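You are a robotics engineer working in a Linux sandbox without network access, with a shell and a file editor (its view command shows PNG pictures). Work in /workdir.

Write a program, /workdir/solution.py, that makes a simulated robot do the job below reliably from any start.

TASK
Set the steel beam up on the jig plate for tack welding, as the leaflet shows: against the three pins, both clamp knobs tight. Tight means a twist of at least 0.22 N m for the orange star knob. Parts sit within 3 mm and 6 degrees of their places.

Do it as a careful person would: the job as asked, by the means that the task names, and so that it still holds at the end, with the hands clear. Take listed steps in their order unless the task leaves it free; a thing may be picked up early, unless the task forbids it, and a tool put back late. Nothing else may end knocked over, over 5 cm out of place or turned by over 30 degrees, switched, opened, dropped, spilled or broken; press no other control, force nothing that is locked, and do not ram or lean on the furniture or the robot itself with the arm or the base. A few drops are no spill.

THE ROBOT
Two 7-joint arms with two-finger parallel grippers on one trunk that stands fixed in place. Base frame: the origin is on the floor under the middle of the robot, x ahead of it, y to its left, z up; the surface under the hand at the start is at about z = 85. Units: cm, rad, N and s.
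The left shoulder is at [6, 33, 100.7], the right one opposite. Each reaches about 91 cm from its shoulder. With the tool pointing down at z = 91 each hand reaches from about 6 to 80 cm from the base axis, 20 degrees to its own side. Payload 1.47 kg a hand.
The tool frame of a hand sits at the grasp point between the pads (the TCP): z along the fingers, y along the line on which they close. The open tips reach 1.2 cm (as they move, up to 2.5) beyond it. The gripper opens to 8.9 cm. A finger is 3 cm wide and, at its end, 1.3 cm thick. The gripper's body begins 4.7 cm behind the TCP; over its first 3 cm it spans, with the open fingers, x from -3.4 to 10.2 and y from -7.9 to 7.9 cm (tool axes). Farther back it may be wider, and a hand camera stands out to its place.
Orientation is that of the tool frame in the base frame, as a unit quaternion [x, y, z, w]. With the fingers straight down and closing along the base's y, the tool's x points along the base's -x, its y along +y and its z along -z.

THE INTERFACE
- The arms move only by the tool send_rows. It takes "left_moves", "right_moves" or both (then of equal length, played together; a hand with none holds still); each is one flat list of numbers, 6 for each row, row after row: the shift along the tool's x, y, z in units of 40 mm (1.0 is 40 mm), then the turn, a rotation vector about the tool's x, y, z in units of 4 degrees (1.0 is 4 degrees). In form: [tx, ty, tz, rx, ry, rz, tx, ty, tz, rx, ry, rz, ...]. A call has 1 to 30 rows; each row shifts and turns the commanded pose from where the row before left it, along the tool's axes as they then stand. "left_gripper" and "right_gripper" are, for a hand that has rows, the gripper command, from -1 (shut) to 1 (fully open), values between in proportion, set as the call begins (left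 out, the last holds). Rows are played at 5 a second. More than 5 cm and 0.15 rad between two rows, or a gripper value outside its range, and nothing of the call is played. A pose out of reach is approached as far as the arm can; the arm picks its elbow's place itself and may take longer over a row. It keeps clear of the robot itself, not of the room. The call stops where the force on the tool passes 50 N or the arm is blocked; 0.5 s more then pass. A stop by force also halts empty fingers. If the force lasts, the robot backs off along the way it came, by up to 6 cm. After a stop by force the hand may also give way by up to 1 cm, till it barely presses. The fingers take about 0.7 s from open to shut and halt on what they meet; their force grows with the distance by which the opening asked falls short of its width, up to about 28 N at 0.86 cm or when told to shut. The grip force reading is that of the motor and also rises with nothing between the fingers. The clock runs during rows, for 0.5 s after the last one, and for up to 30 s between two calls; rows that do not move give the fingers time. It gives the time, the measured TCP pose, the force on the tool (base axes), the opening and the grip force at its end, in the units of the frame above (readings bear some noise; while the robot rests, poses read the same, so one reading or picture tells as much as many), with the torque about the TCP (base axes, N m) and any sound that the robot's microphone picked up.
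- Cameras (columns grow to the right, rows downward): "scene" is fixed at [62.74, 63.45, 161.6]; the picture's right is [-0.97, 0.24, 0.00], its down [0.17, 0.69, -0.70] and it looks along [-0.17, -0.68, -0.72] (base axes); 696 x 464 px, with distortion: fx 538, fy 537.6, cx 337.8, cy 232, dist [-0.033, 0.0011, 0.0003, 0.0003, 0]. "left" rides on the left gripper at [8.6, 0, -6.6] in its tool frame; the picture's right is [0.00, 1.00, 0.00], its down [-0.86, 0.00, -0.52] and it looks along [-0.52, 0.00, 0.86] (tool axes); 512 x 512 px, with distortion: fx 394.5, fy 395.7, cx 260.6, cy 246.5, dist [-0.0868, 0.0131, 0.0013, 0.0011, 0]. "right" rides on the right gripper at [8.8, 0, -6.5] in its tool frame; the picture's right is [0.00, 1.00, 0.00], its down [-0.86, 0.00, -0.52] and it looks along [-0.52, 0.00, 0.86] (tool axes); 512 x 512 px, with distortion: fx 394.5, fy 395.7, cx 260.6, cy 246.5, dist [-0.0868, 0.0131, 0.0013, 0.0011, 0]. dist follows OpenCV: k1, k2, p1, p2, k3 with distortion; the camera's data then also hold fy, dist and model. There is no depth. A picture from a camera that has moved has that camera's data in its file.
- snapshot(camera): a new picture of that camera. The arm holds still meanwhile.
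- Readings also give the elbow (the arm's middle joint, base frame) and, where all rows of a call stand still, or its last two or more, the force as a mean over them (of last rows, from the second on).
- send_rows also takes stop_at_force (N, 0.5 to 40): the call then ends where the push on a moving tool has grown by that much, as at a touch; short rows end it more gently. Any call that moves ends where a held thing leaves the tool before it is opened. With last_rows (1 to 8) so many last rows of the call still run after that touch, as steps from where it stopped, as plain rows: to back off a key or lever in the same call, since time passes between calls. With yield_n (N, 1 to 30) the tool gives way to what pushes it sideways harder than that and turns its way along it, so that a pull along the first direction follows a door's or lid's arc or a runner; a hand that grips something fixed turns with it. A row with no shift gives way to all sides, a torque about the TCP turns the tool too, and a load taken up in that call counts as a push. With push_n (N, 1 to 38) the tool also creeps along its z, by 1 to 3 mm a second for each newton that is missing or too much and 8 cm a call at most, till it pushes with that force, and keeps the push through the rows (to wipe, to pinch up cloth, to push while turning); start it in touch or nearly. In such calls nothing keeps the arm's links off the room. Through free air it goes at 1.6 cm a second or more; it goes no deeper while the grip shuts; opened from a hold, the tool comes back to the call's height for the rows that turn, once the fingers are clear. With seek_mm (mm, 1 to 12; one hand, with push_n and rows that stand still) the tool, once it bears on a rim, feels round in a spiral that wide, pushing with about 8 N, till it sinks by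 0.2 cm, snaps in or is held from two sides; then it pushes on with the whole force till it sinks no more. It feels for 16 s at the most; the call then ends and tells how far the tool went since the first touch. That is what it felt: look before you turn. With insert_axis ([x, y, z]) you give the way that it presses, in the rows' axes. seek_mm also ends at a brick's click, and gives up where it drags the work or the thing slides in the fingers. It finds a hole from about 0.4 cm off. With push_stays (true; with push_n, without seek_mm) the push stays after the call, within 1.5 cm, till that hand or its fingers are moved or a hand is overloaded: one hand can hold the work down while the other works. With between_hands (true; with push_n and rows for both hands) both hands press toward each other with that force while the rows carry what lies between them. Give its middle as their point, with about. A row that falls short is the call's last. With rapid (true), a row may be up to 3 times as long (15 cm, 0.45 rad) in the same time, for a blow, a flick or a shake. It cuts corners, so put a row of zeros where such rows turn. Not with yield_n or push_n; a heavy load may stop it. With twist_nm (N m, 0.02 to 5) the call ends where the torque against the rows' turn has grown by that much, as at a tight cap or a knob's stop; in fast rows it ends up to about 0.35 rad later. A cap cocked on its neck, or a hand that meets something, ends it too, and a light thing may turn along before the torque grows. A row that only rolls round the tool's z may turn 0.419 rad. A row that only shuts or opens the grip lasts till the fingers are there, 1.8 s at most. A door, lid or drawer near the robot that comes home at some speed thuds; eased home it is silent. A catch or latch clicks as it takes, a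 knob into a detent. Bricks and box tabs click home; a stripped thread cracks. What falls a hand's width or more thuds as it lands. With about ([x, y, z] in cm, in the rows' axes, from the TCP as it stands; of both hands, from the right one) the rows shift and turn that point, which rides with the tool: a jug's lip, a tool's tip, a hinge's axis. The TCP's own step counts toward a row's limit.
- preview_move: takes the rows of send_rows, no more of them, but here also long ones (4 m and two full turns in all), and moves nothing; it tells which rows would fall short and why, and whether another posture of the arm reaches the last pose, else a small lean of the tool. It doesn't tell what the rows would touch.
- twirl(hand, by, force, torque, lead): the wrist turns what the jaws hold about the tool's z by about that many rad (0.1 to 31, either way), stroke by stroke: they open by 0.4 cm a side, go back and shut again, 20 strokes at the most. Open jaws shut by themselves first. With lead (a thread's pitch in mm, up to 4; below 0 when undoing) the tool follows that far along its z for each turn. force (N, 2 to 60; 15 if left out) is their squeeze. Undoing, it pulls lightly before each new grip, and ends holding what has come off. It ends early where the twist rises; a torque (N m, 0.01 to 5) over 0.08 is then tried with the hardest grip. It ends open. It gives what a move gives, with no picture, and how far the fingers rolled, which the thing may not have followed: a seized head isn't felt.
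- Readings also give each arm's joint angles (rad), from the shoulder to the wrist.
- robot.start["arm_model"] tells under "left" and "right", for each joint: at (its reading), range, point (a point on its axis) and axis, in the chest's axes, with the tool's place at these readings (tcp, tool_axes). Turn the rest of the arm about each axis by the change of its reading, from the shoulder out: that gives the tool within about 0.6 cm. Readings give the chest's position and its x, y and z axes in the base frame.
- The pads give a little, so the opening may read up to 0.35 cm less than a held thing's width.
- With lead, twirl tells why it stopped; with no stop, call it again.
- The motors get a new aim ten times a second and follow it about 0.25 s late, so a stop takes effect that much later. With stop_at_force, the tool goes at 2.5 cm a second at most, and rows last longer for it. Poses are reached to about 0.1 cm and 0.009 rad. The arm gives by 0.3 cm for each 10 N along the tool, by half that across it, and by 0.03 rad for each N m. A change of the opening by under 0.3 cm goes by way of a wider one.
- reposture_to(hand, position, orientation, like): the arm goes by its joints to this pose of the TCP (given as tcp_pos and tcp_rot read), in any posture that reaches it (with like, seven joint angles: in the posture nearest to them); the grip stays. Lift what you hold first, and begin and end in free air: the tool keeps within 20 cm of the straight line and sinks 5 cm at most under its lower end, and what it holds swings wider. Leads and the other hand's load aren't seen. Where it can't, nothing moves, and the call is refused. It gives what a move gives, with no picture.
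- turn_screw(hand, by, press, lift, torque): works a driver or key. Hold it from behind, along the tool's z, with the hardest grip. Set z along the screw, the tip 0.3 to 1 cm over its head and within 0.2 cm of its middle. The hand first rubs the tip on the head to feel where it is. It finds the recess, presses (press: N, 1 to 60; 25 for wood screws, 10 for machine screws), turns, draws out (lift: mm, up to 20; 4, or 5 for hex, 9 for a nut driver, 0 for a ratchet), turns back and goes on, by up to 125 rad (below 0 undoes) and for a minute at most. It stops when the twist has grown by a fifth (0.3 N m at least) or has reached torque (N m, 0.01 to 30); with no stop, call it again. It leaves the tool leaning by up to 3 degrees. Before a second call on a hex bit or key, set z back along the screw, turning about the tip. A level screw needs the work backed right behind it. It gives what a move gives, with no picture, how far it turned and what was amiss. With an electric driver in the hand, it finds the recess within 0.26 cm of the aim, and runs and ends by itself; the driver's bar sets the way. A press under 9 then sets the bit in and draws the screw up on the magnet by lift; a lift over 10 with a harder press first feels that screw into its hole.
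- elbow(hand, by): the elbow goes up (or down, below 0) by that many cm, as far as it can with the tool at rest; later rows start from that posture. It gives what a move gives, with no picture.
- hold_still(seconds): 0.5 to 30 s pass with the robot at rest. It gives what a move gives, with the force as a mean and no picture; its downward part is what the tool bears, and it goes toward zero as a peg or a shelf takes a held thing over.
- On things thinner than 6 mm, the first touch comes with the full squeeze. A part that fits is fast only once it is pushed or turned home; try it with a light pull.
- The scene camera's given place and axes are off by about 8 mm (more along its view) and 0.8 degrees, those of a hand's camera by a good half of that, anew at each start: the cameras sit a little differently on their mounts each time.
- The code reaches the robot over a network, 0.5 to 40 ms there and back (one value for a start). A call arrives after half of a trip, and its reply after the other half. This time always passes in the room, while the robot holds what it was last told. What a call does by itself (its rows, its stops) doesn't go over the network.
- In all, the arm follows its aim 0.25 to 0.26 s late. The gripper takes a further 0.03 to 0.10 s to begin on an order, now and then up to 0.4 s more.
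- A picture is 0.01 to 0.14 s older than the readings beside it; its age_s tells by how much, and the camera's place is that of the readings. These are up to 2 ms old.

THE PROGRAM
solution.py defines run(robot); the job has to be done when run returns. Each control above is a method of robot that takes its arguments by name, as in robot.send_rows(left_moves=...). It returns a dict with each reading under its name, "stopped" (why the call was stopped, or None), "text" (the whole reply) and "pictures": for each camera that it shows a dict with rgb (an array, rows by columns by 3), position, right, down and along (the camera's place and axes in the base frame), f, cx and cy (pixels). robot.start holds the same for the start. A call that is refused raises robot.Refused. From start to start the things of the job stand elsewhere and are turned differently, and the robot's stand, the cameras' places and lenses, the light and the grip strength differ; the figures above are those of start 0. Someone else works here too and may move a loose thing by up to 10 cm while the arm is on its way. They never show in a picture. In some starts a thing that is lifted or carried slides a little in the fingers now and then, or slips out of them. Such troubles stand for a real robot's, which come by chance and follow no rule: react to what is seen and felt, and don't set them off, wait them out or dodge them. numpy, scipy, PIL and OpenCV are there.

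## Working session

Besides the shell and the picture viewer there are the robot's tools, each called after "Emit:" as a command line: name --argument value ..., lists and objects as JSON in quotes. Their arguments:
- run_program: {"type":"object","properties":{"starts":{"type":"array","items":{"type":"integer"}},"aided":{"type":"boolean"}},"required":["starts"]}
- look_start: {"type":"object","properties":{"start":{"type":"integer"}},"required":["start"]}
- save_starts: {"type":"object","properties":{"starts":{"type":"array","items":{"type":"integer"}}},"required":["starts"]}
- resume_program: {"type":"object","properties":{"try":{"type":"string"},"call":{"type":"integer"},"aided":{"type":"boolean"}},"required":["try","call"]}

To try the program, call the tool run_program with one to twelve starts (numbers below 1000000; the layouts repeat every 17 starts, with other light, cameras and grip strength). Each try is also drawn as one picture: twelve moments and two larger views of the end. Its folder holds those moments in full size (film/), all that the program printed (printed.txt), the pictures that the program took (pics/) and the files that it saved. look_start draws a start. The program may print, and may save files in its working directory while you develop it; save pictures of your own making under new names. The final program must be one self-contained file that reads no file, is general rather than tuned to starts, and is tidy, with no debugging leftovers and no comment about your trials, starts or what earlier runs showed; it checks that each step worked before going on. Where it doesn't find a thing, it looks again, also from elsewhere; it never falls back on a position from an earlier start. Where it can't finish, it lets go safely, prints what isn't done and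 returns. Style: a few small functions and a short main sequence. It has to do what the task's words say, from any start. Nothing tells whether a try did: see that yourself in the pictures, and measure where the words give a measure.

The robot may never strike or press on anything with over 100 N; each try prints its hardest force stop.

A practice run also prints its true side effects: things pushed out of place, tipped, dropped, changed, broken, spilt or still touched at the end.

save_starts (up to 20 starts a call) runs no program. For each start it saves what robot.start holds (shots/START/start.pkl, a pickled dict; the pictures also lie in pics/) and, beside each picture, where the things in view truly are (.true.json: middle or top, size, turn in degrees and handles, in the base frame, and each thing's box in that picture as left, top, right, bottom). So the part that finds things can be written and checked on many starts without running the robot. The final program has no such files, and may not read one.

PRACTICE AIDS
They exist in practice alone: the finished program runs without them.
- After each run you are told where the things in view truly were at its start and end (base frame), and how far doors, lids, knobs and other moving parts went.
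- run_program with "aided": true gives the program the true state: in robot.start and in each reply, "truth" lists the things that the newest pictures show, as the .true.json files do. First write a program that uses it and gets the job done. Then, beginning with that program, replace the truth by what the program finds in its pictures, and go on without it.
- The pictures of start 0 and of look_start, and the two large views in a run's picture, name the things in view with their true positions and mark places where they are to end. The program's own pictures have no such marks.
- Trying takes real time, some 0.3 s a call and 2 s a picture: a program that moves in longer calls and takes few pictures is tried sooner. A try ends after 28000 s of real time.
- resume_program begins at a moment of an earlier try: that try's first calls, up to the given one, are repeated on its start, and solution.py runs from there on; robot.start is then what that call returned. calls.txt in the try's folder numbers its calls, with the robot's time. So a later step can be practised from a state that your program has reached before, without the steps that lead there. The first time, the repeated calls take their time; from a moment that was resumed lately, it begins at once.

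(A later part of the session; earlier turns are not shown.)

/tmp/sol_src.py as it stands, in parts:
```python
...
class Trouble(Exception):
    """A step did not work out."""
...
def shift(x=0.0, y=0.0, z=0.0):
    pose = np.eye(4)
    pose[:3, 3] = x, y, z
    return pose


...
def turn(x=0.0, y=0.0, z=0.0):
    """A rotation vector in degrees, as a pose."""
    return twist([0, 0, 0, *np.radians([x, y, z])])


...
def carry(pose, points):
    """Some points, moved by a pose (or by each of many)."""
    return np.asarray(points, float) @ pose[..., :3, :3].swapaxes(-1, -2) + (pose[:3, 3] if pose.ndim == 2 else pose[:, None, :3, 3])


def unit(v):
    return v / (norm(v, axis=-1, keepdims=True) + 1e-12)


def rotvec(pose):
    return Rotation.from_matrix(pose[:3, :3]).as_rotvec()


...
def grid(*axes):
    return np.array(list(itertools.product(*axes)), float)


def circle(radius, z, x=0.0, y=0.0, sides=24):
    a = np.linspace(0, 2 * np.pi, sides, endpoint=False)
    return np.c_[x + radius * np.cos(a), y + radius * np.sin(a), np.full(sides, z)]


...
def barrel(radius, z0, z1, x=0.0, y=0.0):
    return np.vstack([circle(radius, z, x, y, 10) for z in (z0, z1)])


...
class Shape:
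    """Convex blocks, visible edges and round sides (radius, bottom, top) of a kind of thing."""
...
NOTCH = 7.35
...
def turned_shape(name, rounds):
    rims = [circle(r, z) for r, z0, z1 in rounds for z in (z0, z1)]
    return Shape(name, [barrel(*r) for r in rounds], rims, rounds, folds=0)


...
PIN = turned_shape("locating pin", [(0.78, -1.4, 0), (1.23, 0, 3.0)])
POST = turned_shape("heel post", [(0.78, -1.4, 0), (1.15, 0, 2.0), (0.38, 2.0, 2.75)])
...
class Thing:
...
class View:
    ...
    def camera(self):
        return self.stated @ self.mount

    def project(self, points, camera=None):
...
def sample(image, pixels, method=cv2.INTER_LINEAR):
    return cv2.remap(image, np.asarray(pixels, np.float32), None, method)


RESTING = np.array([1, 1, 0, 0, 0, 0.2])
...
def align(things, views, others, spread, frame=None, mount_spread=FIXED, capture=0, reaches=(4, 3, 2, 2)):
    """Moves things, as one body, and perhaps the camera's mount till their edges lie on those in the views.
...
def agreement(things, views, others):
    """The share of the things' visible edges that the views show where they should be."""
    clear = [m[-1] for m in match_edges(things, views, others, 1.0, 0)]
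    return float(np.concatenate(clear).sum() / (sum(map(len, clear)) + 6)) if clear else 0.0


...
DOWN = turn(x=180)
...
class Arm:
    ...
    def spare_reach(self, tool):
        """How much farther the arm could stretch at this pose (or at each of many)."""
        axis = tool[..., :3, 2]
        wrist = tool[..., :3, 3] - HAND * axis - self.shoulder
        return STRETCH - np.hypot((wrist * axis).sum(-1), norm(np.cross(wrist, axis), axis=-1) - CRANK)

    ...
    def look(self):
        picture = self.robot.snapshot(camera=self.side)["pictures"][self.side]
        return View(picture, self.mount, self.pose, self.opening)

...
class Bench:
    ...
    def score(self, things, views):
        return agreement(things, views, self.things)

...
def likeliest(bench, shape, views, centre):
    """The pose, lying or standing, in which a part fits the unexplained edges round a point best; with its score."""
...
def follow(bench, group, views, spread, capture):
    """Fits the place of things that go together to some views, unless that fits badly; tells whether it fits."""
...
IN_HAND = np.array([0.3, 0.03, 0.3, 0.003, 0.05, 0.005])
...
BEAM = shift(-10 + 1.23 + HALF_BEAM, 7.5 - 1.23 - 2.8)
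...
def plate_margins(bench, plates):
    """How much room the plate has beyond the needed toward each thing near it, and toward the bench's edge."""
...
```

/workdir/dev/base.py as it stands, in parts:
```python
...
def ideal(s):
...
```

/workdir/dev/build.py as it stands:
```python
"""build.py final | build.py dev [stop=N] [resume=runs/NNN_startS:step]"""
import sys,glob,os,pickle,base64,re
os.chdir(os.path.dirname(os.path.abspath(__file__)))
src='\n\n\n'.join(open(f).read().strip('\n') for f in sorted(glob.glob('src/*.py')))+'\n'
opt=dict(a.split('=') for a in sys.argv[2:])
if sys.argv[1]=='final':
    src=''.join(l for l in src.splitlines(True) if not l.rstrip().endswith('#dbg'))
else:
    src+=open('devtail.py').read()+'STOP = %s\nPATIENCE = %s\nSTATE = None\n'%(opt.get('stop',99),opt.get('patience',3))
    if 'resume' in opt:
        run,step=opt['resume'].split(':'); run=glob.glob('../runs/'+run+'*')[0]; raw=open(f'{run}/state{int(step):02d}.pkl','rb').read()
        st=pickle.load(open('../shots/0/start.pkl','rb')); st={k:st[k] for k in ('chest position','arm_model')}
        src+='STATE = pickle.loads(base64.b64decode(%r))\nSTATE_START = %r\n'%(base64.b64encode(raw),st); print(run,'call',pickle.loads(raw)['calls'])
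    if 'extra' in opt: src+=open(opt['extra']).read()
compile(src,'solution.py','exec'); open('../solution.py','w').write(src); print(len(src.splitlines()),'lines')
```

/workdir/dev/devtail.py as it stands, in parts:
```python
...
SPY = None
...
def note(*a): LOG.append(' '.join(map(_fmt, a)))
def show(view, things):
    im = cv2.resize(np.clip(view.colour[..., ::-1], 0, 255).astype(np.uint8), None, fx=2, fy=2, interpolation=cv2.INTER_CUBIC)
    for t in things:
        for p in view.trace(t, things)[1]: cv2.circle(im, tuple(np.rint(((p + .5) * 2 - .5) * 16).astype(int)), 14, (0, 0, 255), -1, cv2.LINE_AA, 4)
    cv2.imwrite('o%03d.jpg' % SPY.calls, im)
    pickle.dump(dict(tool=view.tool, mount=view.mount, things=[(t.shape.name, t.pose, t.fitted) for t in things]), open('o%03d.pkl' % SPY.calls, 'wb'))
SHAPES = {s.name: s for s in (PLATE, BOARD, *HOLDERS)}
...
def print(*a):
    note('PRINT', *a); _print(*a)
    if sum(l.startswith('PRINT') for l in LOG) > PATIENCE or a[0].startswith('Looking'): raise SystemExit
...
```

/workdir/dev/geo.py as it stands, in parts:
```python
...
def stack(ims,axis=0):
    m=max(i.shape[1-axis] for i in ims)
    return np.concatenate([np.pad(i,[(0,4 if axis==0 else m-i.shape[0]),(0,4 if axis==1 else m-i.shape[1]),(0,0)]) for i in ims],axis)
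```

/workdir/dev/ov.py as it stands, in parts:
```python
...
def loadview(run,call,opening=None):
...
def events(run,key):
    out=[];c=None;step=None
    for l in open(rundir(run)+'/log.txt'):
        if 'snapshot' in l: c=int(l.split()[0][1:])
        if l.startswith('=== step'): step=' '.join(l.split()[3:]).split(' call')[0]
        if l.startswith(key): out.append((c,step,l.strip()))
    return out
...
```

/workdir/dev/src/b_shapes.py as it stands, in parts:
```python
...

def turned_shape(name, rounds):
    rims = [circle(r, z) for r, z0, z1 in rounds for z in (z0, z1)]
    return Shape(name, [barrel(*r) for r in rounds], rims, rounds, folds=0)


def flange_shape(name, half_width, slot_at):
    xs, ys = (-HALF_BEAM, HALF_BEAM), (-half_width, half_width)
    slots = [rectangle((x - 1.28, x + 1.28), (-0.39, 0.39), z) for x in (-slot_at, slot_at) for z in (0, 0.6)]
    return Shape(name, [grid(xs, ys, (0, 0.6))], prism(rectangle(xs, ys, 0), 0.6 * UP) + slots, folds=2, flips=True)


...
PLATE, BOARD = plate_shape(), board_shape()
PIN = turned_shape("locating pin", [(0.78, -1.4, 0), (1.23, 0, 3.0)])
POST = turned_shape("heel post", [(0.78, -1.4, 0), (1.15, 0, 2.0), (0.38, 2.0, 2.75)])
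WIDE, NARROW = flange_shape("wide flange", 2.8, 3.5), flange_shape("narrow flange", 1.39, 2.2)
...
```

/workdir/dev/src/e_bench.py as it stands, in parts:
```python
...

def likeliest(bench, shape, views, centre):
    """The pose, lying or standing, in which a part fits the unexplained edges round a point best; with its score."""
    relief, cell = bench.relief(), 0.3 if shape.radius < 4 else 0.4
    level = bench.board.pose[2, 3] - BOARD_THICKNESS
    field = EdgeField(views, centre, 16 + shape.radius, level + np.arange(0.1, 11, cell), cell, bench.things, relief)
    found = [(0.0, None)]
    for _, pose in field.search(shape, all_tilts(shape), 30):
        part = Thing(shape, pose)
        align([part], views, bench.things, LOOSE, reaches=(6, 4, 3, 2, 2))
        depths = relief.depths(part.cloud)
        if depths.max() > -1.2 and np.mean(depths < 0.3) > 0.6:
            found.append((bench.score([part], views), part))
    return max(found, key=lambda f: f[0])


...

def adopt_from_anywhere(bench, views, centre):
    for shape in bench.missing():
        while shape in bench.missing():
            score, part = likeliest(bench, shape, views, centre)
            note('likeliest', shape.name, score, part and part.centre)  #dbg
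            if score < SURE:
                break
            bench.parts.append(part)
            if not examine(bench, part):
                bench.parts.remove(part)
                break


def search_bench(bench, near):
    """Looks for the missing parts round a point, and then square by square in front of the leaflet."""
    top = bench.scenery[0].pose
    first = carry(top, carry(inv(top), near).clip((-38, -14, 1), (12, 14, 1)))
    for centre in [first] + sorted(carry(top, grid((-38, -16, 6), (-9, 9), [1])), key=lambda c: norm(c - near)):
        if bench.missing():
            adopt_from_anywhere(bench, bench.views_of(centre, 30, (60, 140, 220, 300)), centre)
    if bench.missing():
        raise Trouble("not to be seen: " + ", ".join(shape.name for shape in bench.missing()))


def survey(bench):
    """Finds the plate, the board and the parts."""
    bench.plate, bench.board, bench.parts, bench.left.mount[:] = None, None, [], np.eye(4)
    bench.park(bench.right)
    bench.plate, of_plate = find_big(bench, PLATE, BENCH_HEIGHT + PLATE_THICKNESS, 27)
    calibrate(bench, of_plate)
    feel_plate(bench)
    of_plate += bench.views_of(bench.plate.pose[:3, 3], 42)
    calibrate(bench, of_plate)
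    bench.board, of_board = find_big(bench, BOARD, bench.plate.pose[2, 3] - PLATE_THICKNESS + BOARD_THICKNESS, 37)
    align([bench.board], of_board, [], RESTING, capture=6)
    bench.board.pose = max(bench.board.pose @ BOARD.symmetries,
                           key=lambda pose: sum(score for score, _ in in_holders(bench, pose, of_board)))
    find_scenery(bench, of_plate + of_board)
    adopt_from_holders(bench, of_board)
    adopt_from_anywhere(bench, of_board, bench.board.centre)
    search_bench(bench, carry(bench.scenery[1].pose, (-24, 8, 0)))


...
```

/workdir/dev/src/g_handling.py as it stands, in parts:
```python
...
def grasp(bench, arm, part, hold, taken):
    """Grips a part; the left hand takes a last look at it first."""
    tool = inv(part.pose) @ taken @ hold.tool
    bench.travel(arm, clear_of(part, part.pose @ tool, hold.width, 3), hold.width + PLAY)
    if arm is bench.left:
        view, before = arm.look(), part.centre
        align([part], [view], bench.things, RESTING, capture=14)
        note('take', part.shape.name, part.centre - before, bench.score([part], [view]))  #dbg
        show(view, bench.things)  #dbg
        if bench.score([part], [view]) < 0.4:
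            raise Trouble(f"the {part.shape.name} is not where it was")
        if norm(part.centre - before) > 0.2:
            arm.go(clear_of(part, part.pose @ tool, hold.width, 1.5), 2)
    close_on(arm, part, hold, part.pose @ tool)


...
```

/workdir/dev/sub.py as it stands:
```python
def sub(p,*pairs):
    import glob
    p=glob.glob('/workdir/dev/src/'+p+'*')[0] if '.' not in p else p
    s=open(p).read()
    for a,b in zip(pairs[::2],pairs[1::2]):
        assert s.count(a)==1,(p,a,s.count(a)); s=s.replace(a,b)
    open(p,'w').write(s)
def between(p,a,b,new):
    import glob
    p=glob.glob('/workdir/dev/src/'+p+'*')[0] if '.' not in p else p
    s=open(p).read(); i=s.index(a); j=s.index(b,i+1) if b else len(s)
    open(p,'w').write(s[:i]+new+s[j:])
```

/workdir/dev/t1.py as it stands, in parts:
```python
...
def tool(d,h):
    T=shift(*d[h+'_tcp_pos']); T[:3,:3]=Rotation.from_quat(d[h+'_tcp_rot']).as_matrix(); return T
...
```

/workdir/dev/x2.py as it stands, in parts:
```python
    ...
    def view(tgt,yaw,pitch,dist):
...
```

View /workdir/pics/a.png

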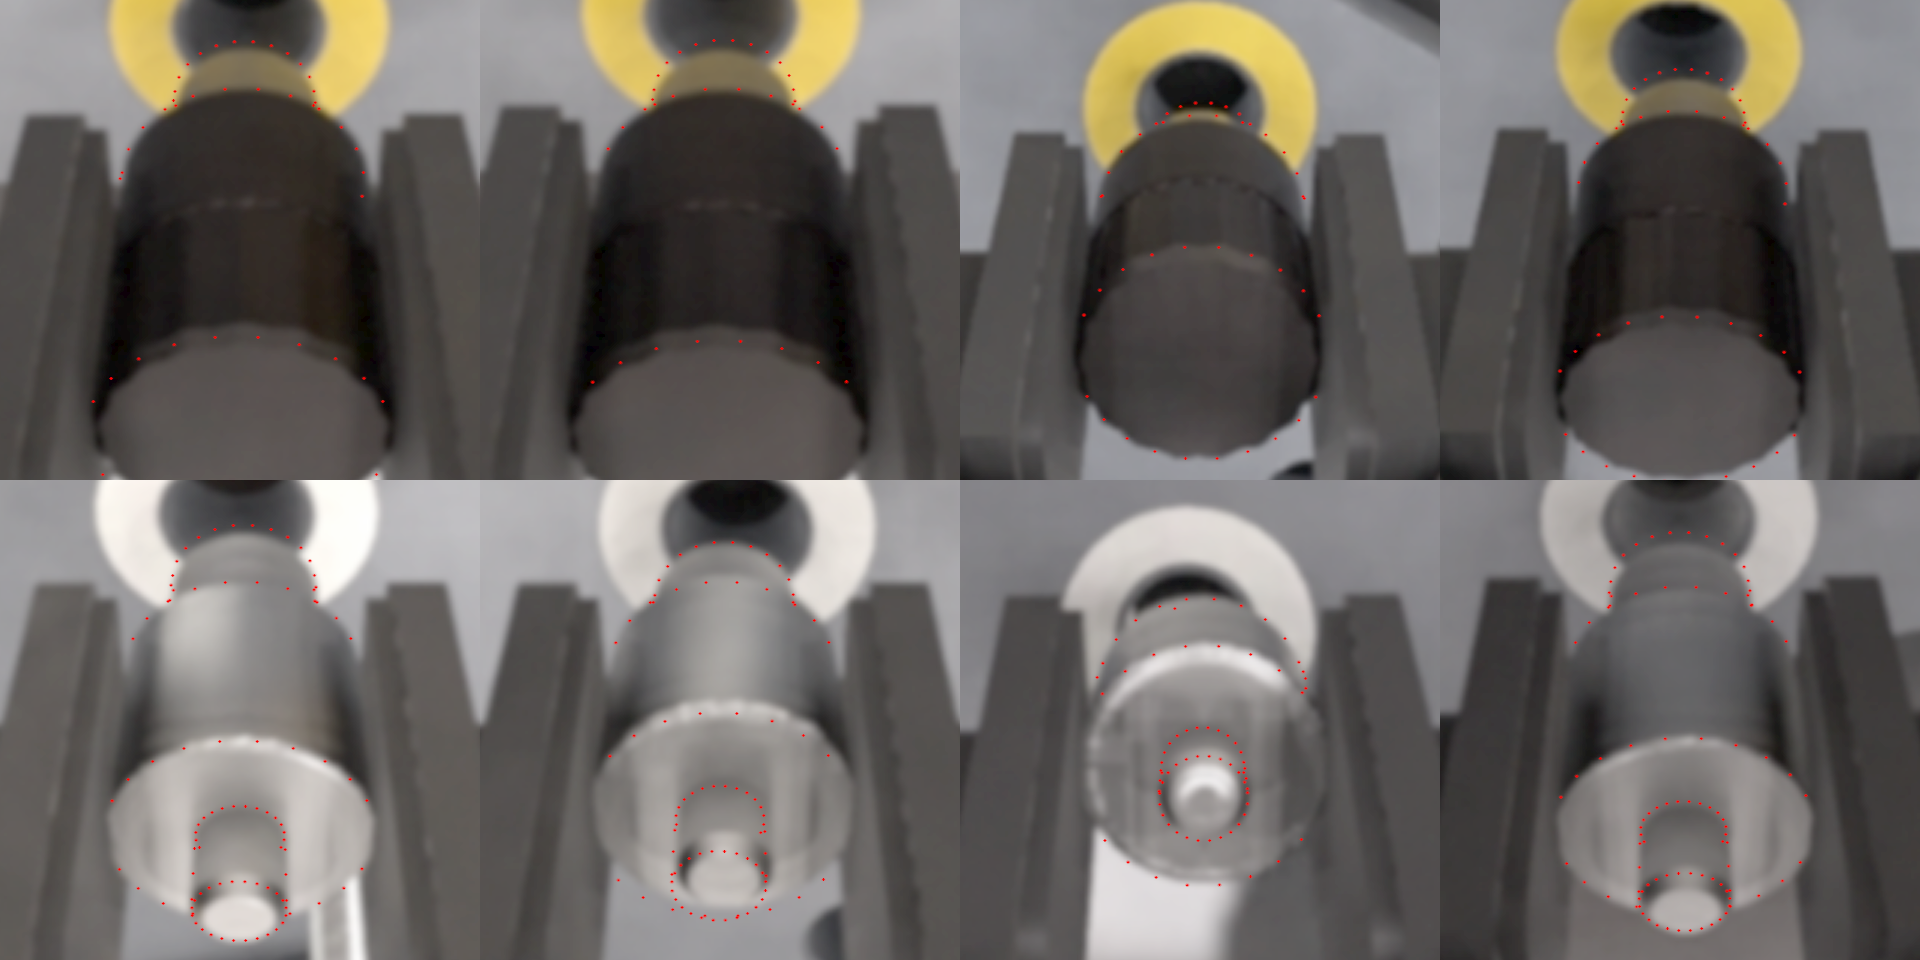

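```bash
cd /workdir/dev; cat > t18.py <<'EOF'
from ov import *
import scipy.ndimage as ni
out=[]
for name,shape in (('locating pin',PIN),('heel post',POST)):
    data=[]
    for run in ('016_start7','016_start4','016_start0','016_start12','015_start2'):
        for key in ('load','confirm'):
            for c,step,l in events(run,key):
                if step==name and '19.' not in l:
                    v,things=loadview(run,c); th=min([t for t in things if t.shape is shape],key=lambda t:norm(t.centre-v.tool[:3,3])); data.append((key,v,th,things))
    rs,zs=np.arange(.2,1.4,.02),np.arange(-1.6,3.2,.04)
    for half in (0,1):
        M=np.zeros((len(zs),len(rs)));N=M+1e-9
        for key,v,th,things in data:
            eye=carry(inv(th.pose),v.camera[:3,3]); a=np.arctan2(eye[1],eye[0])+np.pi*half+np.linspace(-1.6,1.6,17)
            R,Z,A=np.meshgrid(rs,zs,a); P=np.stack([R*np.cos(A),R*np.sin(A),Z],-1); T=np.stack([-np.sin(A),np.cos(A),0*A],-1)
            px=v.project(carry(th.pose,P.reshape(-1,3))); al=unit(v.project(carry(th.pose,(P+.02*T).reshape(-1,3)))-px); nx,ny=al[:,1],-al[:,0]
            e=sample(v.edges,px.reshape(len(zs),-1,2)).reshape(-1,2); sc=(e[:,0]*(nx*nx-ny*ny)+e[:,1]*2*nx*ny).reshape(P.shape[:3]).mean(2)
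            if key=='load': M+=sc; N+=1
        M/=N; pk=np.argwhere((M==ni.maximum_filter(M,9))&(M>.25))
        print(name,'near' if half==0 else 'far',sorted([(round(zs[i],2),round(rs[j],2),round(M[i,j],2)) for i,j in pk]).__repr__().replace('np.float64',''))
        out.append(cv2.resize((M[::-1].clip(0,.8)*318).astype(np.uint8),None,fx=3,fy=6,interpolation=0))
cv2.imwrite('/workdir/pics/a.png',np.hstack(out))
EOF
OMP_NUM_THREADS=1 python t18.py
```

```text
locating pin near [((-1.6), (1.38), (0.35)), ((-1.2), (0.76), (0.47)), ((0.04), (1.18), (0.81)), ((1.56), (1.26), (0.3)), ((3.0), (1.12), (0.4))]
locating pin far [((2.96), (1.2), (0.68))]
heel post near [((-1.2), (0.78), (0.47)), ((-0.44), (1.28), (0.29)), ((0.08), (1.14), (0.43)), ((1.44), (0.4), (0.38)), ((1.6), (0.78), (0.54)), ((2.0), (0.34), (0.53)), ((2.0), (1.12), (0.74)), ((2.48), (0.4), (0.4)), ((2.52), (0.2), (0.43)), ((2.8), (0.24), (0.54))]
heel post far [((2.12), (1.08), (0.47)), ((2.76), (0.38), (0.5)), ((2.84), (0.28), (0.48))]
```

```bash
cd /workdir/dev; python - <<'EOF'
from sub import *
between('b','def turned_shape','def flange_shape','''def turned_shape(name, *steps):
    """Round steps on a shank with a tapered end."""
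    rounds = [(0.77, -1.2, 0), *steps]
    rims = [circle(r, z) for r, z0, z1 in rounds for z in (z0, z1)] + [circle(0.6, -1.4)]
    return Shape(name, [barrel(*r) for r in ((0.77, -1.4, 0), *steps)], rims, rounds, folds=0)


''')
sub('b','[(0.78, -1.4, 0), (1.23, 0, 3.0)])','(1.21, 0.02, 2.98))','[(0.78, -1.4, 0), (1.15, 0, 2.0), (0.38, 2.0, 2.75)])','(1.13, 0.04, 2.0), (0.37, 2.0, 2.75))')
between('g','''        view, before = arm.look(), part.centre''','''        if norm(part.centre - before) > 0.2''','''        view, before = arm.look(), part.centre
        found = follow(bench, [part], [view], RESTING * 0.1, 0) or follow(bench, [part], [view], RESTING, 20)
        note('take', part.shape.name, part.centre - before, bench.score([part], [view]))  #dbg
        show(view, bench.things)  #dbg
        if not found:
            raise Trouble(f"the {part.shape.name} is not where it was")
''')
sub('e','def likeliest(bench, shape, views, centre):','def likeliest(bench, shape, views, centre, half):','centre, 16 + shape.radius, level','centre, half + shape.radius, level',
 'def adopt_from_anywhere(bench, views, centre):','def adopt_from_anywhere(bench, views, centre, half):','likeliest(bench, shape, views, centre)\n','likeliest(bench, shape, views, centre, half)\n',
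 '(60, 140, 220, 300)), centre)','(60, 140, 220, 300)), centre, 16)','of_board, bench.board.centre)','of_board, bench.board.centre, 20)')
sub('devtail.py',"pickle.dump(dict(tool=view.tool,","pickle.dump(dict(truth=SPY.last.get('truth'), tool=view.tool,")
sub('lg.py' if 0 else './lg',"grep -v '^      #\\|^travel'","grep -v '^      #\\|^travel\\|^follow\\|^found'")
sub('t12.py',"86])\n","86],16)\n")
EOF
cat > t19.py <<'EOF'
from ov import *
import collections
res=collections.defaultdict(list)
for run in sys.argv[1:]:
    for c,step,l in events(run,'load'):
        v,things=loadview(run,c); th=min(things[2:],key=lambda t:norm(t.centre-v.tool[:3,3])); others=[t for t in things if t is not th]
        seen=Thing(th.shape,th.pose); pads=v.tool@shift(z=1.5); align([seen],[v],others,IN_HAND,frame=pads,capture=0)
        res[th.shape.name].append(np.r_[(inv(v.tool)@(seen.pose-th.pose))[[0,2],3],np.degrees(rotvec(inv(v.tool)@seen.pose@inv(th.pose)@v.tool))[1],agreement([seen],[v],others)])
for k,r in res.items(): r=np.array(r); print(k,len(r),'mean',r.mean(0),'sd',r.std(0),'min score %.2f'%r[:,3].min())
EOF
OMP_NUM_THREADS=1 python t19.py 016_start0 016_start4 016_start7 016_start12; grep -B4 "PRINT" ../runs/016_start0/log.txt | cut -c1-330; python build.py dev patience=3
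```

```text
locating pin 13 mean [ 0.02 -0.01 -0.13  0.66] sd [0.07 0.07 1.18 0.14] min score 0.23
wide flange 4 mean [-0.    0.09 -0.56  0.77] sd [0.04 0.11 0.32 0.05] min score 0.70
web 4 mean [ 0.    0.01 -0.01  0.74] sd [0.05 0.02 0.6  0.05] min score 0.69
gusset 11 mean [-0.03  0.02 -0.28  0.63] sd [0.08 0.05 0.52 0.11] min score 0.42
heel post 8 mean [ 0.08 -0.06  0.02  0.66] sd [0.03 0.04 0.59 0.06] min score 0.51
clamp strap 8 mean [ 0.04 -0.05  0.34  0.83] sd [0.04 0.02 0.33 0.01] min score 0.81
      #116 t261.5 send_rows n1 {} p[45.76, -24.66, 91.31] F[-0.6, 0.0, 0.3] T[0.0, 0.01, -0.03] w1.82 J[1.2, 0.8, -0.3, 1.1, 0.2, 1.2, 0.1] e117 
      #117 t262.4 send_rows n1 {'left_gripper': -1.0} p[45.77, -24.64, 91.28] F[0.4, 1.1, 0.1] T[0.02, -0.03, 0.0] w0.59 J[1.2, 0.8, -0.3, 1.1, 0.2, 1.2, 0.1] e117 
gripped [-0.01  0.08  0.02] 0.59 [0.4 1.1 0.1] False
      #118 t263.8 send_rows n4 {'stop_at_force': 25} p[45.82, -24.57, 93.23] F[0.2, -0.7, -0.3] T[-0.03, 0.0, 0.0] w0.01 J[1.2, 0.8, -0.3, 1.0, 0.2, 1.2, 0.1] e118 
PRINT Trying again: the gusset slipped from the fingers.
1780 lines
```

Emit:
run_program --starts '[5,6,9,8]' --aided true

```text
start 5: the program ran to its end; ended at 738 s after 297 calls; force stops 0; side effects: none; picture: runs/017_start5/film.png
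truly, at the start (base frame, cm): jig plate middle [78.0, 17.1, 87.8], turned 133.0 degrees; black locating pin middle [62.9, 8.5, 87.8], turned -135.0 degrees; black locating pin middle [59.0, 4.5, 87.8], turned -135.0 degrees; black locating pin middle [55.0, 0.6, 87.8], turned -135.0 degrees; wide flange middle [73.5, -12.0, 88.2], turned -135.0 degrees; notched web middle [68.7, -7.2, 88.2], turned -135.0 degrees; blued gusset middle [63.6, -21.2, 87.6], turned -45.0 degrees; blued gusset middle [60.1, -24.7, 87.6], turned -45.0 degrees; narrow flange middle [65.3, -3.7, 88.2], turned -135.0 degrees; silver heel post middle [66.8, 4.6, 87.7], turned -135.0 degrees; gold clamp strap middle [55.5, -13.1, 88.2], turned -135.0 degrees; silver heel post middle [62.9, 0.6, 87.7], turned -135.0 degrees; gold clamp strap middle [52.0, -16.6, 88.2], turned -135.0 degrees; orange star knob middle [50.1, -4.8, 88.3], turned -135.0 degrees; orange star knob middle [45.3, -9.6, 88.3], turned -135.0 degrees; jig parts board middle [61.9, -8.8, 86.7], turned -135.0 degrees
truly, at the end (base frame, cm): jig plate middle [70.6, 21.2, 87.6], turned 144.0 degrees; black locating pin middle [70.2, 12.1, 87.6], turned -137.0 degrees; black locating pin middle [62.1, 18.0, 87.4], turned -132.0 degrees; black locating pin middle [77.3, 13.3, 87.7], turned -158.0 degrees; wide flange middle [68.6, 18.4, 87.0], turned 143.0 degrees; notched web middle [68.1, 19.9, 87.6], turned 161.0 degrees; blued gusset middle [63.4, 28.4, 86.8], turned 18.0 degrees; narrow flange middle [64.8, -3.3, 88.2], turned -134.0 degrees; gold clamp strap middle [55.3, -12.9, 88.2], turned -134.0 degrees; gold clamp strap middle [51.8, -16.5, 88.2], turned -134.0 degrees; orange star knob middle [49.7, -4.7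, 88.3], turned -134.0 degrees; orange star knob middle [45.0, -9.6, 88.3], turned -134.0 degrees; jig parts board middle [61.5, -8.5, 86.7], turned -134.0 degrees
Trying again: the jig plate is not where it was.
Trying again: the gusset does not sit in its place.
Trying again: there is no way to get hold of the gusset.
Trying again: there is no way to get hold of the gusset.
end t 738.20 calls 297 real 1137.43 cpu 209.10

start 6: the program ran to its end; ended at 1056 s after 370 calls; force stops 0; side effects: none; picture: runs/017_start6/film.png
truly, at the start (base frame, cm): jig plate middle [73.9, 14.1, 87.8], turned 59.0 degrees; black locating pin middle [52.3, 5.0, 87.8], turned -135.0 degrees; black locating pin middle [48.4, 1.0, 87.8], turned -135.0 degrees; black locating pin middle [44.4, -3.0, 87.8], turned -135.0 degrees; wide flange middle [62.9, -15.5, 88.2], turned -135.0 degrees; notched web middle [58.1, -10.7, 88.2], turned -135.0 degrees; blued gusset middle [53.0, -24.7, 87.6], turned -45.0 degrees; blued gusset middle [49.5, -28.3, 87.6], turned -45.0 degrees; narrow flange middle [54.7, -7.3, 88.2], turned -135.0 degrees; silver heel post middle [56.2, 1.1, 87.7], turned -135.0 degrees; gold clamp strap middle [44.9, -16.6, 88.2], turned -135.0 degrees; silver heel post middle [52.3, -2.9, 87.7], turned -135.0 degrees; gold clamp strap middle [41.4, -20.2, 88.2], turned -135.0 degrees; orange star knob middle [39.7, -6.8, 88.3], turned 27.0 degrees; orange star knob middle [32.8, -14.1, 88.3], turned 172.0 degrees; jig parts board middle [51.3, -12.4, 86.7], turned -135.0 degrees
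truly, at the end (base frame, cm): jig plate middle [69.3, 16.8, 87.8], turned 67.0 degrees; black locating pin middle [60.4, 15.1, 87.7], turned -125.0 degrees; black locating pin middle [64.4, 24.3, 87.7], turned -115.0 degrees; black locating pin middle [63.0, 8.5, 87.7], turned -113.0 degrees; wide flange middle [66.1, 18.1, 87.2], turned -113.0 degrees; notched web middle [66.1, 18.1, 89.7], turned -114.0 degrees; blued gusset middle [63.1, 11.3, 89.7], turned -24.0 degrees; blued gusset middle [69.1, 24.9, 89.7], turned -24.0 degrees; narrow flange middle [66.1, 18.1, 92.2], turned -114.0 degrees; silver heel post middle [74.2, 9.2, 87.6], turned -120.0 degrees; gold clamp strap middle [70.4, 10.7, 88.7], turned 67.0 degrees; silver heel post middle [78.1, 18.4, 87.6], turned -111.0 degrees; gold clamp strap middle [74.5, 20.1, 88.7], turned 66.0 degrees; orange star knob middle [69.6, 11.2, 91.2], turned -172.0 degrees; orange star knob middle [73.6, 20.4, 91.2], turned 21.0 degrees
truly, parts that move: teaching monitor turns from -8 (shut) to 3 (open) degrees: 0 at the start, 0 to 0 on the way, 0 at the end
Trying again: the web slipped from the fingers.
The beam is set up against the pins and both knobs are tight.
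end t 1056.10 calls 370 real 2017.12 cpu 147.99

start 9: the program ran to its end; ended at 1065 s after 372 calls; force stops 0; side effects: none; picture: runs/017_start9/film.png
truly, at the start (base frame, cm): jig plate middle [74.8, 19.4, 87.8], turned 74.0 degrees; black locating pin middle [52.3, 12.0, 87.8], turned -135.0 degrees; black locating pin middle [48.4, 8.1, 87.8], turned -135.0 degrees; black locating pin middle [44.4, 4.1, 87.8], turned -135.0 degrees; wide flange middle [62.9, -8.5, 88.2], turned -135.0 degrees; notched web middle [58.1, -3.7, 88.2], turned -135.0 degrees; blued gusset middle [53.0, -17.7, 87.6], turned -45.0 degrees; blued gusset middle [49.5, -21.2, 87.6], turned -45.0 degrees; narrow flange middle [54.7, -0.2, 88.2], turned -135.0 degrees; silver heel post middle [56.2, 8.1, 87.7], turned -135.0 degrees; gold clamp strap middle [44.9, -9.6, 88.2], turned -135.0 degrees; silver heel post middle [52.3, 4.2, 87.7], turned -135.0 degrees; gold clamp strap middle [41.4, -13.1, 88.2], turned -135.0 degrees; orange star knob middle [40.9, 0.6, 88.3], turned 26.0 degrees; orange star knob middle [34.6, -6.1, 88.3], turned -135.0 degrees; jig parts board middle [51.3, -5.3, 86.7], turned -135.0 degrees
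truly, at the end (base frame, cm): jig plate middle [71.5, 22.3, 87.8], turned 81.0 degrees; black locating pin middle [63.2, 18.6, 87.7], turned -133.0 degrees; black locating pin middle [64.9, 28.5, 87.7], turned -113.0 degrees; black locating pin middle [67.4, 12.8, 87.7], turned -113.0 degrees; wide flange middle [68.0, 22.8, 87.2], turned -100.0 degrees; notched web middle [68.0, 22.8, 89.7], turned -100.0 degrees; blued gusset middle [66.8, 15.5, 89.7], turned -9.0 degrees; blued gusset middle [69.2, 30.1, 89.7], turned -9.0 degrees; narrow flange middle [68.0, 22.8, 92.2], turned -100.0 degrees; silver heel post middle [78.1, 16.1, 87.6], turned -129.0 degrees; gold clamp strap middle [74.1, 16.7, 88.7], turned 81.0 degrees; silver heel post middle [79.7, 26.0, 87.6], turned -118.0 degrees; gold clamp strap middle [75.8, 26.7, 88.7], turned 80.0 degrees; orange star knob middle [74.8, 26.8, 91.2], turned -158.0 degrees; orange star knob middle [73.1, 17.0, 91.2], turned 87.0 degrees
truly, parts that move: teaching monitor turns from -8 (shut) to 3 (open) degrees: 0 at the start, 0 to 0 on the way, 0 at the end
Trying again: the star knob is not where it was.
Trying again: the star knob is not where it was.
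The beam is set up against the pins and both knobs are tight.
end t 1064.70 calls 372 real 1939.46 cpu 153.04

start 8: the program ran to its end; ended at 617 s after 255 calls; force stops 0; side effects: none; picture: runs/017_start8/film.png
truly, at the start (base frame, cm): jig plate middle [77.8, 14.2, 87.8], turned -135.0 degrees; black locating pin middle [55.9, 8.5, 87.8], turned -135.0 degrees; black locating pin middle [51.9, 4.5, 87.8], turned -135.0 degrees; black locating pin middle [47.9, 0.6, 87.8], turned -135.0 degrees; wide flange middle [66.5, -12.0, 88.2], turned -135.0 degrees; notched web middle [61.7, -7.2, 88.2], turned -135.0 degrees; blued gusset middle [56.6, -21.2, 87.6], turned -45.0 degrees; blued gusset middle [53.0, -24.7, 87.6], turned -45.0 degrees; narrow flange middle [58.2, -3.7, 88.2], turned -135.0 degrees; silver heel post middle [59.7, 4.6, 87.7], turned -135.0 degrees; gold clamp strap middle [48.5, -13.1, 88.2], turned -135.0 degrees; silver heel post middle [55.8, 0.6, 87.7], turned -135.0 degrees; gold clamp strap middle [44.9, -16.6, 88.2], turned -135.0 degrees; orange star knob middle [43.0, -4.8, 88.3], turned -135.0 degrees; orange star knob middle [37.3, -8.4, 88.3], turned -129.0 degrees; jig parts board middle [54.8, -8.8, 86.7], turned -135.0 degrees
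truly, at the end (base frame, cm): jig plate middle [69.3, 20.2, 87.8], turned -138.0 degrees; black locating pin middle [78.1, 17.8, 87.7], turned -98.0 degrees; black locating pin middle [70.6, 11.2, 87.7], turned -127.0 degrees; black locating pin middle [78.5, 24.9, 87.7], turned -79.0 degrees; wide flange middle [71.7, 17.6, 87.2], turned -138.0 degrees; notched web middle [71.7, 17.6, 89.7], turned -138.0 degrees; blued gusset middle [50.7, -5.7, 87.3], turned 42.0 degrees; blued gusset middle [53.0, -24.7, 87.6], turned -45.0 degrees; narrow flange middle [58.2, -3.7, 88.2], turned -135.0 degrees; silver heel post middle [59.7, 4.6, 87.7], turned -135.0 degrees; gold clamp strap middle [48.5, -13.1, 88.2], turned -135.0 degrees; silver heel post middle [55.8, 0.6, 87.7], turned -135.0 degrees; gold clamp strap middle [44.9, -16.6, 88.2], turned -135.0 degrees; orange star knob middle [43.0, -4.8, 88.3], turned -135.0 degrees; orange star knob middle [37.3, -8.4, 88.3], turned -129.0 degrees; jig parts board middle [54.8, -8.8, 86.7], turned -135.0 degrees
truly, parts that move: teaching monitor turns from -8 (shut) to 3 (open) degrees: 0 at the start, 0 to 0 on the way, 0 at the end
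Trying again: the wide flange slipped from the fingers.
Trying again: the gusset slipped from the fingers.
Trying again: the gusset slipped from the fingers.
Trying again: there is no way to get hold of the gusset.
end t 616.80 calls 255 real 883.51 cpu 184.79
```

```bash
cd /workdir/dev; ./lg 017_start5 | grep -v "^take\|^gripped\|^lined\|^load" | sed -n '/^short/,$p' | cut -c1-140 | awk 'NR<22 || NR>34' | head -70
```

```text
short 18.04
pull ((-5 -2.50) [-3.83  3.21  0.  ]) expect [74.03 19.89 86.91] 137.53
relocate jig plate [77.6  17.29 86.91] 133.34 0.93
short 16.41
pull ((-5 -2.50) [-2.5   4.33  0.  ]) expect [74.87 20.85 86.91] 141.59
relocate jig plate [77.49 17.31 86.91] 132.16 0.09
relocate jig plate [75.97 21.64 86.91] 140.75 0.81
short 9.45
pull ((-5 -2.50) [-4.7  -1.71  0.  ]) expect [71.46 20.58 86.91] 133.76
relocate jig plate [76.03 21.54 86.91] 140.16 0.09
relocate jig plate [71.77 20.07 86.91] 137.90 0.77
short 3.33
pull ((5 -2.50) [-0.26  1.48  0.  ]) expect [71.44 21.52 86.91] 137.20
relocate jig plate [71.68 20.41 86.91] 138.18 0.19
relocate jig plate [71.46 21.14 86.91] 135.42 0.74
short 2.81
pull ((-5 -2.50) [1.15 0.96 0.  ]) expect [72.52 21.82 86.91] 138.49
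relocate jig plate [71.5  21.18 86.91] 134.88 0.12
relocate jig plate [72.55 21.93 86.91] 138.55 0.71
short 3.74
pull ((5 -2.50) [-2.82 -1.03  0.  ]) expect [70.37 21.21 86.91] 145.84
=== step 2 locating pin call 110 t 267.50 cpu 61.10
plan locating pin left 1.52 width 2.46 final [ 54.59   0.38  90.39   7.06 -12.09 244.14] NoneType
lower [ 0.03 -0.03  0.07] [ 1.2 -0.6  5.1] False
confirm locating pin [0.03 0.   0.1 ] [-0.92 -0.66  0.  ] 0.80
=== step 3 wide flange call 127 t 293.30 cpu 63.50
plan wide flange right 7.20 width 5.60 final [ 72.47 -13.05  90.11  -0.    -0.   208.63] ndarray
lay down [ -6.73 -12.63   0.  ] [ 56.58   3.83  89.25  -0.    -0.   189.2 ]
lower [ 0.07 -0.13  0.02] [-1.1 -2.  -1.3] True
examine wide flange [57.59  4.75 87.31] tilt 0.00 0.92
plan wide flange left 0.21 width 5.60 final [57.59  4.75 89.21  0.    0.   74.44] NoneType
lower [-0.02  0.44 -0.06] [ 1.1 -0.1  2.4] False
slide [ 0.39  3.42 -0.03] [6.9 3.9 1.8] False
slide [-0.22  3.45 -0.04] [ 2.3 -0.1 -0.1] True
confirm wide flange [-0.03  0.02 -0.21] [ 0.05  1.65 -0.03] 0.81
=== step 4 web call 162 t 374.50 cpu 76.19
plan web left 3.88 width 0.60 final [ 68.24  -6.69  90.23  -6.33  -6.39 257.79] NoneType
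PRINT Trying again: the jig plate is not where it was.
lay down [-1.72 -7.9   0.55] [ 57.41  -2.07  91.8    0.61  -0.1  119.28]
lower [-0.03  0.06 -0.04] [ 0.2 -1.  -1.3] True
relocate jig plate [70.54 21.19 86.91] 144.68 0.69
relocate parts board [61.51 -8.48 87.01] -133.73 0.96
likeliest web 0.68 [57.37 -1.96 89.73]
examine web [57.4  -1.9  89.74] tilt 0.00 0.68
plan web left 0.52 width 0.60 final [ 57.4   -1.9   91.78  -0.    -0.   119.61] NoneType
lower [ 0.06 -0.06  0.09] [-0.4 -0.3 -3.2] True
slide [-0.06  4.12  1.05] [-0.5 -0.7 -1.8] False
slide [-0.58  4.13  1.05] [-1.1 -0.4 -0.6] False
confirm web [-0.01  0.07  0.01] [1.61 1.23 0.12] 0.56
=== step 5 gusset call 216 t 508.60 cpu 124.57
plan gusset left 2.73 width 0.60 final [ 62.98 -20.26  91.56 -13.95 -14.33 178.82] NoneType
lower [-0.01  0.04  0.53] [ 0.4 -1.1  0.2] True
seek {} [0.05 0.1  2.37] [-1.7  0.3  9.7]
lower [0.07 0.13 0.52] [-1.2 -1.2  0.1] True
seek {'seek_mm': 2} [0.07 0.12 2.29] [0.1 1.1 7.3]
lower [0.11 0.07 0.49] [ 0.3 -0.8  3. ] True
lower [0.16 0.05 0.68] [ 1.   1.3 -0.2] True
seek {} [0.2  0.15 2.3 ] [1.1 2.5 8.9]
lower [0.35 0.27 0.32] [0.3 1.1 3.2] True
seek {'seek_mm': 2} [0.42 0.67 1.7 ] [1.2 2.1 3.4]
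lower [ 0.43  0.68 -0.3 ] [-0.5  1.1  6.7] False
confirm gusset [ 0.07 -0.06  0.  ] [-0.33  0.03  1.47] 0.16
confirm gusset [-0.07 -0.06 -0.04] [-1.28  0.32  1.09] 0.16
PRINT Trying again: the gusset does not sit in its place.
relocate jig plate [70.54 21.15 86.91] 144.69 0.64
relocate parts board [61.52 -8.46 87.01] -133.73 0.97
likeliest gusset 0.55 [63.27 28.52 86.98]
examine gusset [63.33 28.58 86.95] tilt 94.22 0.56
PRINT Trying again: there is no way to get hold of the gusset.
relocate jig plate [70.56 21.13 86.91] 144.71 0.67
```

View /workdir/runs/017_start5/film.png

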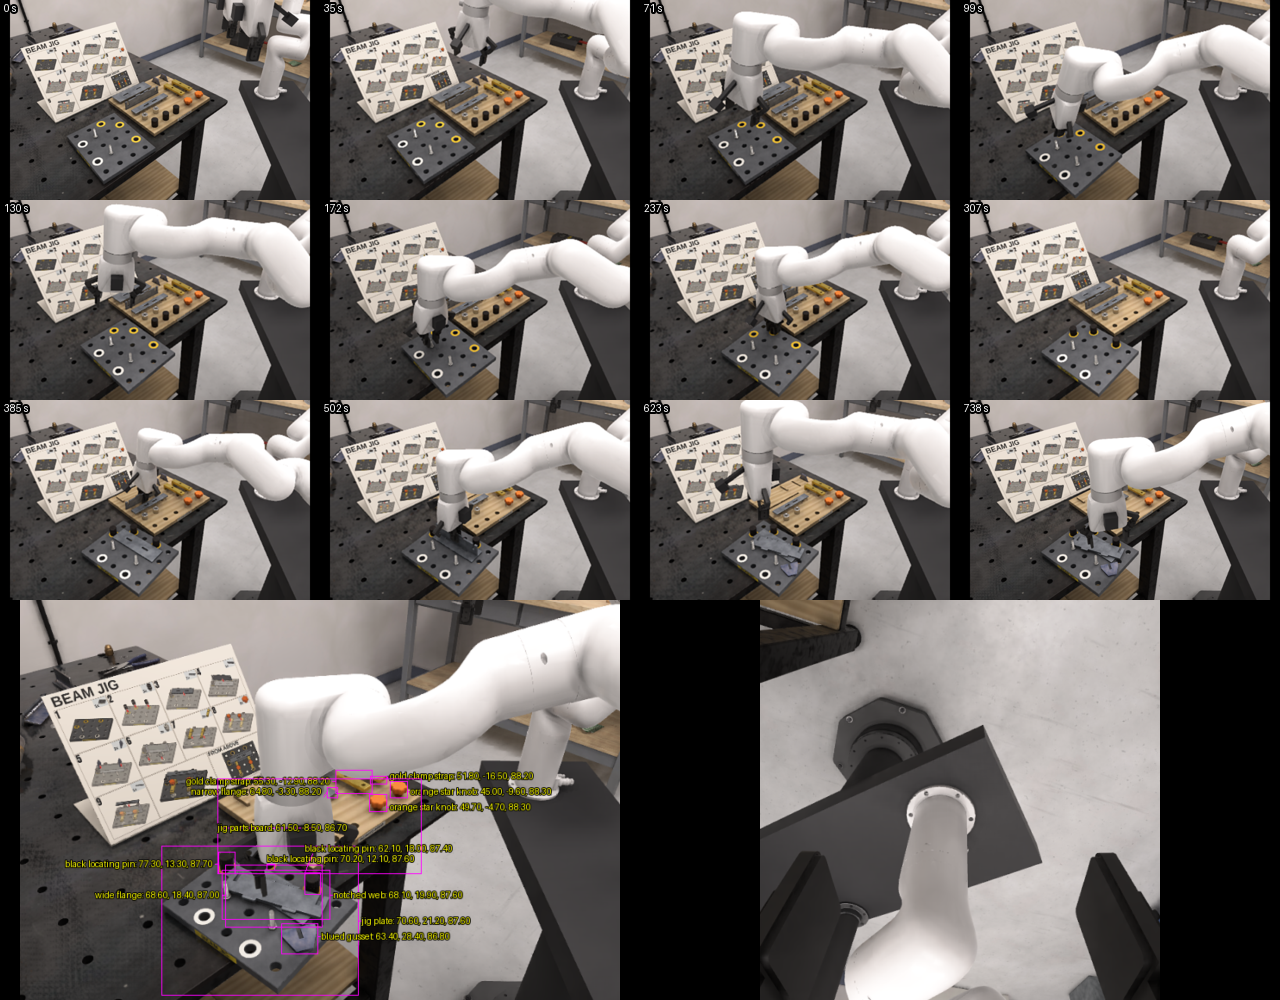

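```bash
cd /workdir/dev; cat > t15.py <<'EOF'
from base import *
N={'knobL':[shift(-5,-2.5,5)@turn(z=y)@turn(x=a)@shift(z=2.1)@DOWN for a in (4,) for y in range(0,360,20)],
'knobR':[shift(5,-2.5,5)@turn(z=y)@turn(x=a)@shift(z=2.1)@DOWN for a in (4,) for y in range(0,360,20)],
'wide':[BEAM@shift(x,0,.3)@turn(y=a)@shift(z=2.7)@DOWN for x in (-2,2) for a in (-7,7)],
'narrow':[BEAM@shift(x,0,5.4)@turn(y=a)@shift(z=2.7)@DOWN for x in (-2,2) for a in (-14,14)],
'gusL':[BEAM@shift(-NOTCH,0,6.8)@turn(x=a)@shift(z=2.5)@DOWN for a in (-32,-20,0,20,32)],
'gusR':[BEAM@shift(NOTCH,0,6.8)@turn(x=a)@shift(z=2.5)@DOWN for a in (-32,-20,0,20,32)]}
for s in map(int,sys.argv[1:]):
    b=ideal(s); B=b.board.pose
    for h in range(-180,180,15):
        P=np.array([B@shift(x,y,-.1)@turn(z=h) for x,y in grid(np.arange(-40,-24,.5),np.arange(-12.5,0,.5))])
        ok=(plate_margins(b,P)>=0).all(0); S=np.array([np.max([b.left.spare_reach(P@t) for t in ts],0) for ts in N.values()]); sp=np.where(ok,S.min(0),-9); i=sp.argmax()
        print(h,'%.1f'%sp[i],(inv(B)@P[i])[:2,3],S[:,i].round(1))
EOF
OMP_NUM_THREADS=1 python t15.py 5 | sed 's/  */ /g'; ./lg 017_start5 '^short 18' '^short 16' 200 | grep -v "^travel\|^reloc" | head -9
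```

```text
-180 -2.2 [-30. -12.5] [ 3.1 -2.2 7.6 8.1 19.3 9.3]
-165 -2.1 [-31. -12.5] [ 1.3 -2.1 6.1 5.9 19.3 12.8]
-150 -2.3 [-33. -12.5] [-1.1 -2.3 3.8 2.8 17.1 14.9]
-135 -2.3 [-33. -12.5] [-2.3 -1.1 3.9 2.8 14.7 17.2]
-120 -2.8 [-32. -12.5] [-2.8 0.9 5.7 5.6 11.5 18.7]
-105 -2.4 [-30. -12.5] [-2.4 3.6 7.6 8.4 7.7 18.7]
-90 -1.4 [-27.5 -12.5] [-1.4 6.4 9.3 10.8 3.6 17. ]
-75 -2.0 [-28.5 -12.5] [-2. 7. 8.6 10.5 -1.6 12.6]
-60 -6.9 [-30.5 -12.5] [-2.8 6.8 6.9 9. -6.9 7.1]
-45 -7.2 [-33. -12.5] [-3.7 5.9 4.6 6.7 -7.2 7.1]
-30 -4.1 [-33. -12.5] [-2.8 6.2 3.3 5.1 -4.1 9.8]
-15 -1.0 [-32. -12.5] [-1. 6.6 2.3 3.6 -0.1 12.2]
0 1.5 [-30. -12.5] [ 1.5 7.2 1.7 2.2 4.6 13.9]
15 -0.6 [-31. -12.5] [ 2.3 5.9 -0.4 -0.6 7. 12.8]
30 -3.9 [-33. -12.5] [ 2.4 3.7 -3. -3.9 8.3 10.4]
45 -3.8 [-33. -12.5] [ 3.7 2.4 -2.9 -3.8 10.5 8.3]
60 -0.8 [-32. -12.5] [ 5.5 1.5 -0.7 -0.8 12.5 6. ]
75 1.1 [-30. -12.5] [ 7.4 1.1 2.3 3. 14. 3.8]
90 1.1 [-27.5 -12.5] [ 9.2 1.1 5.5 6.9 14.4 1.5]
105 -2.1 [-28.5 -12.5] [ 8.7 -0.5 6.4 8.2 11.9 -2.1]
120 -6.0 [-30.5 -12.5] [ 7.2 -2.3 6.4 8.4 8.2 -6. ]
135 -7.5 [-33. -12.5] [ 5.2 -4.3 5.8 7.9 6.6 -7.5]
150 -4.5 [-33. -12.5] [ 4.2 -4.5 6.3 8.2 11.4 -2.7]
165 -3.9 [-32. -12.5] [ 3.5 -3.9 6.9 8.3 15.8 3. ]
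short 18.04
pull ((-5 -2.50) [-3.83  3.21  0.  ]) expect [74.03 19.89 86.91] 137.53
#20 t60.1 n29 {'g': -0.46} p[82.7, 15.31, 95.19] F[0.5, 0.3, -0.5] T[-0.03, 0.03, -0.01] w2.44 e110 
#21 t62.5 n9 {'stop_at_force': 8} p[82.69, 15.28, 91.02] F[-0.1, -0.4, 0.3] T[-0.01, 0.01, 0.01] w2.44 e110 
#22 t65.7 n13 {} p[78.09, 19.21, 90.89] F[-0.6, -0.5, -0.1] T[-0.02, -0.01, 0.02] w2.44 e117 
#23 t66.6 n2 {} p[78.63, 18.78, 90.82] F[0.2, 0.7, -0.4] T[0.0, 0.01, 0.0] w2.44 e116 
#24 t67.9 n4 {} p[78.63, 18.86, 95.79] F[-0.6, 0.0, 0.9] T[-0.01, -0.01, 0.02] w2.44 e117 
#25 t70.7 n6 {'g': 1.0} p[77.07, 22.24, 103.61] F[0.5, 0.9, 0.1] T[0.0, -0.01, -0.02] w8.87 e115 
#27 t76.4 n22 {'g': 1.0} p[75.23, 12.68, 103.41] F[0.5, 0.3, 0.0] T[0.02, 0.0, -0.01] w8.87 e115 
```

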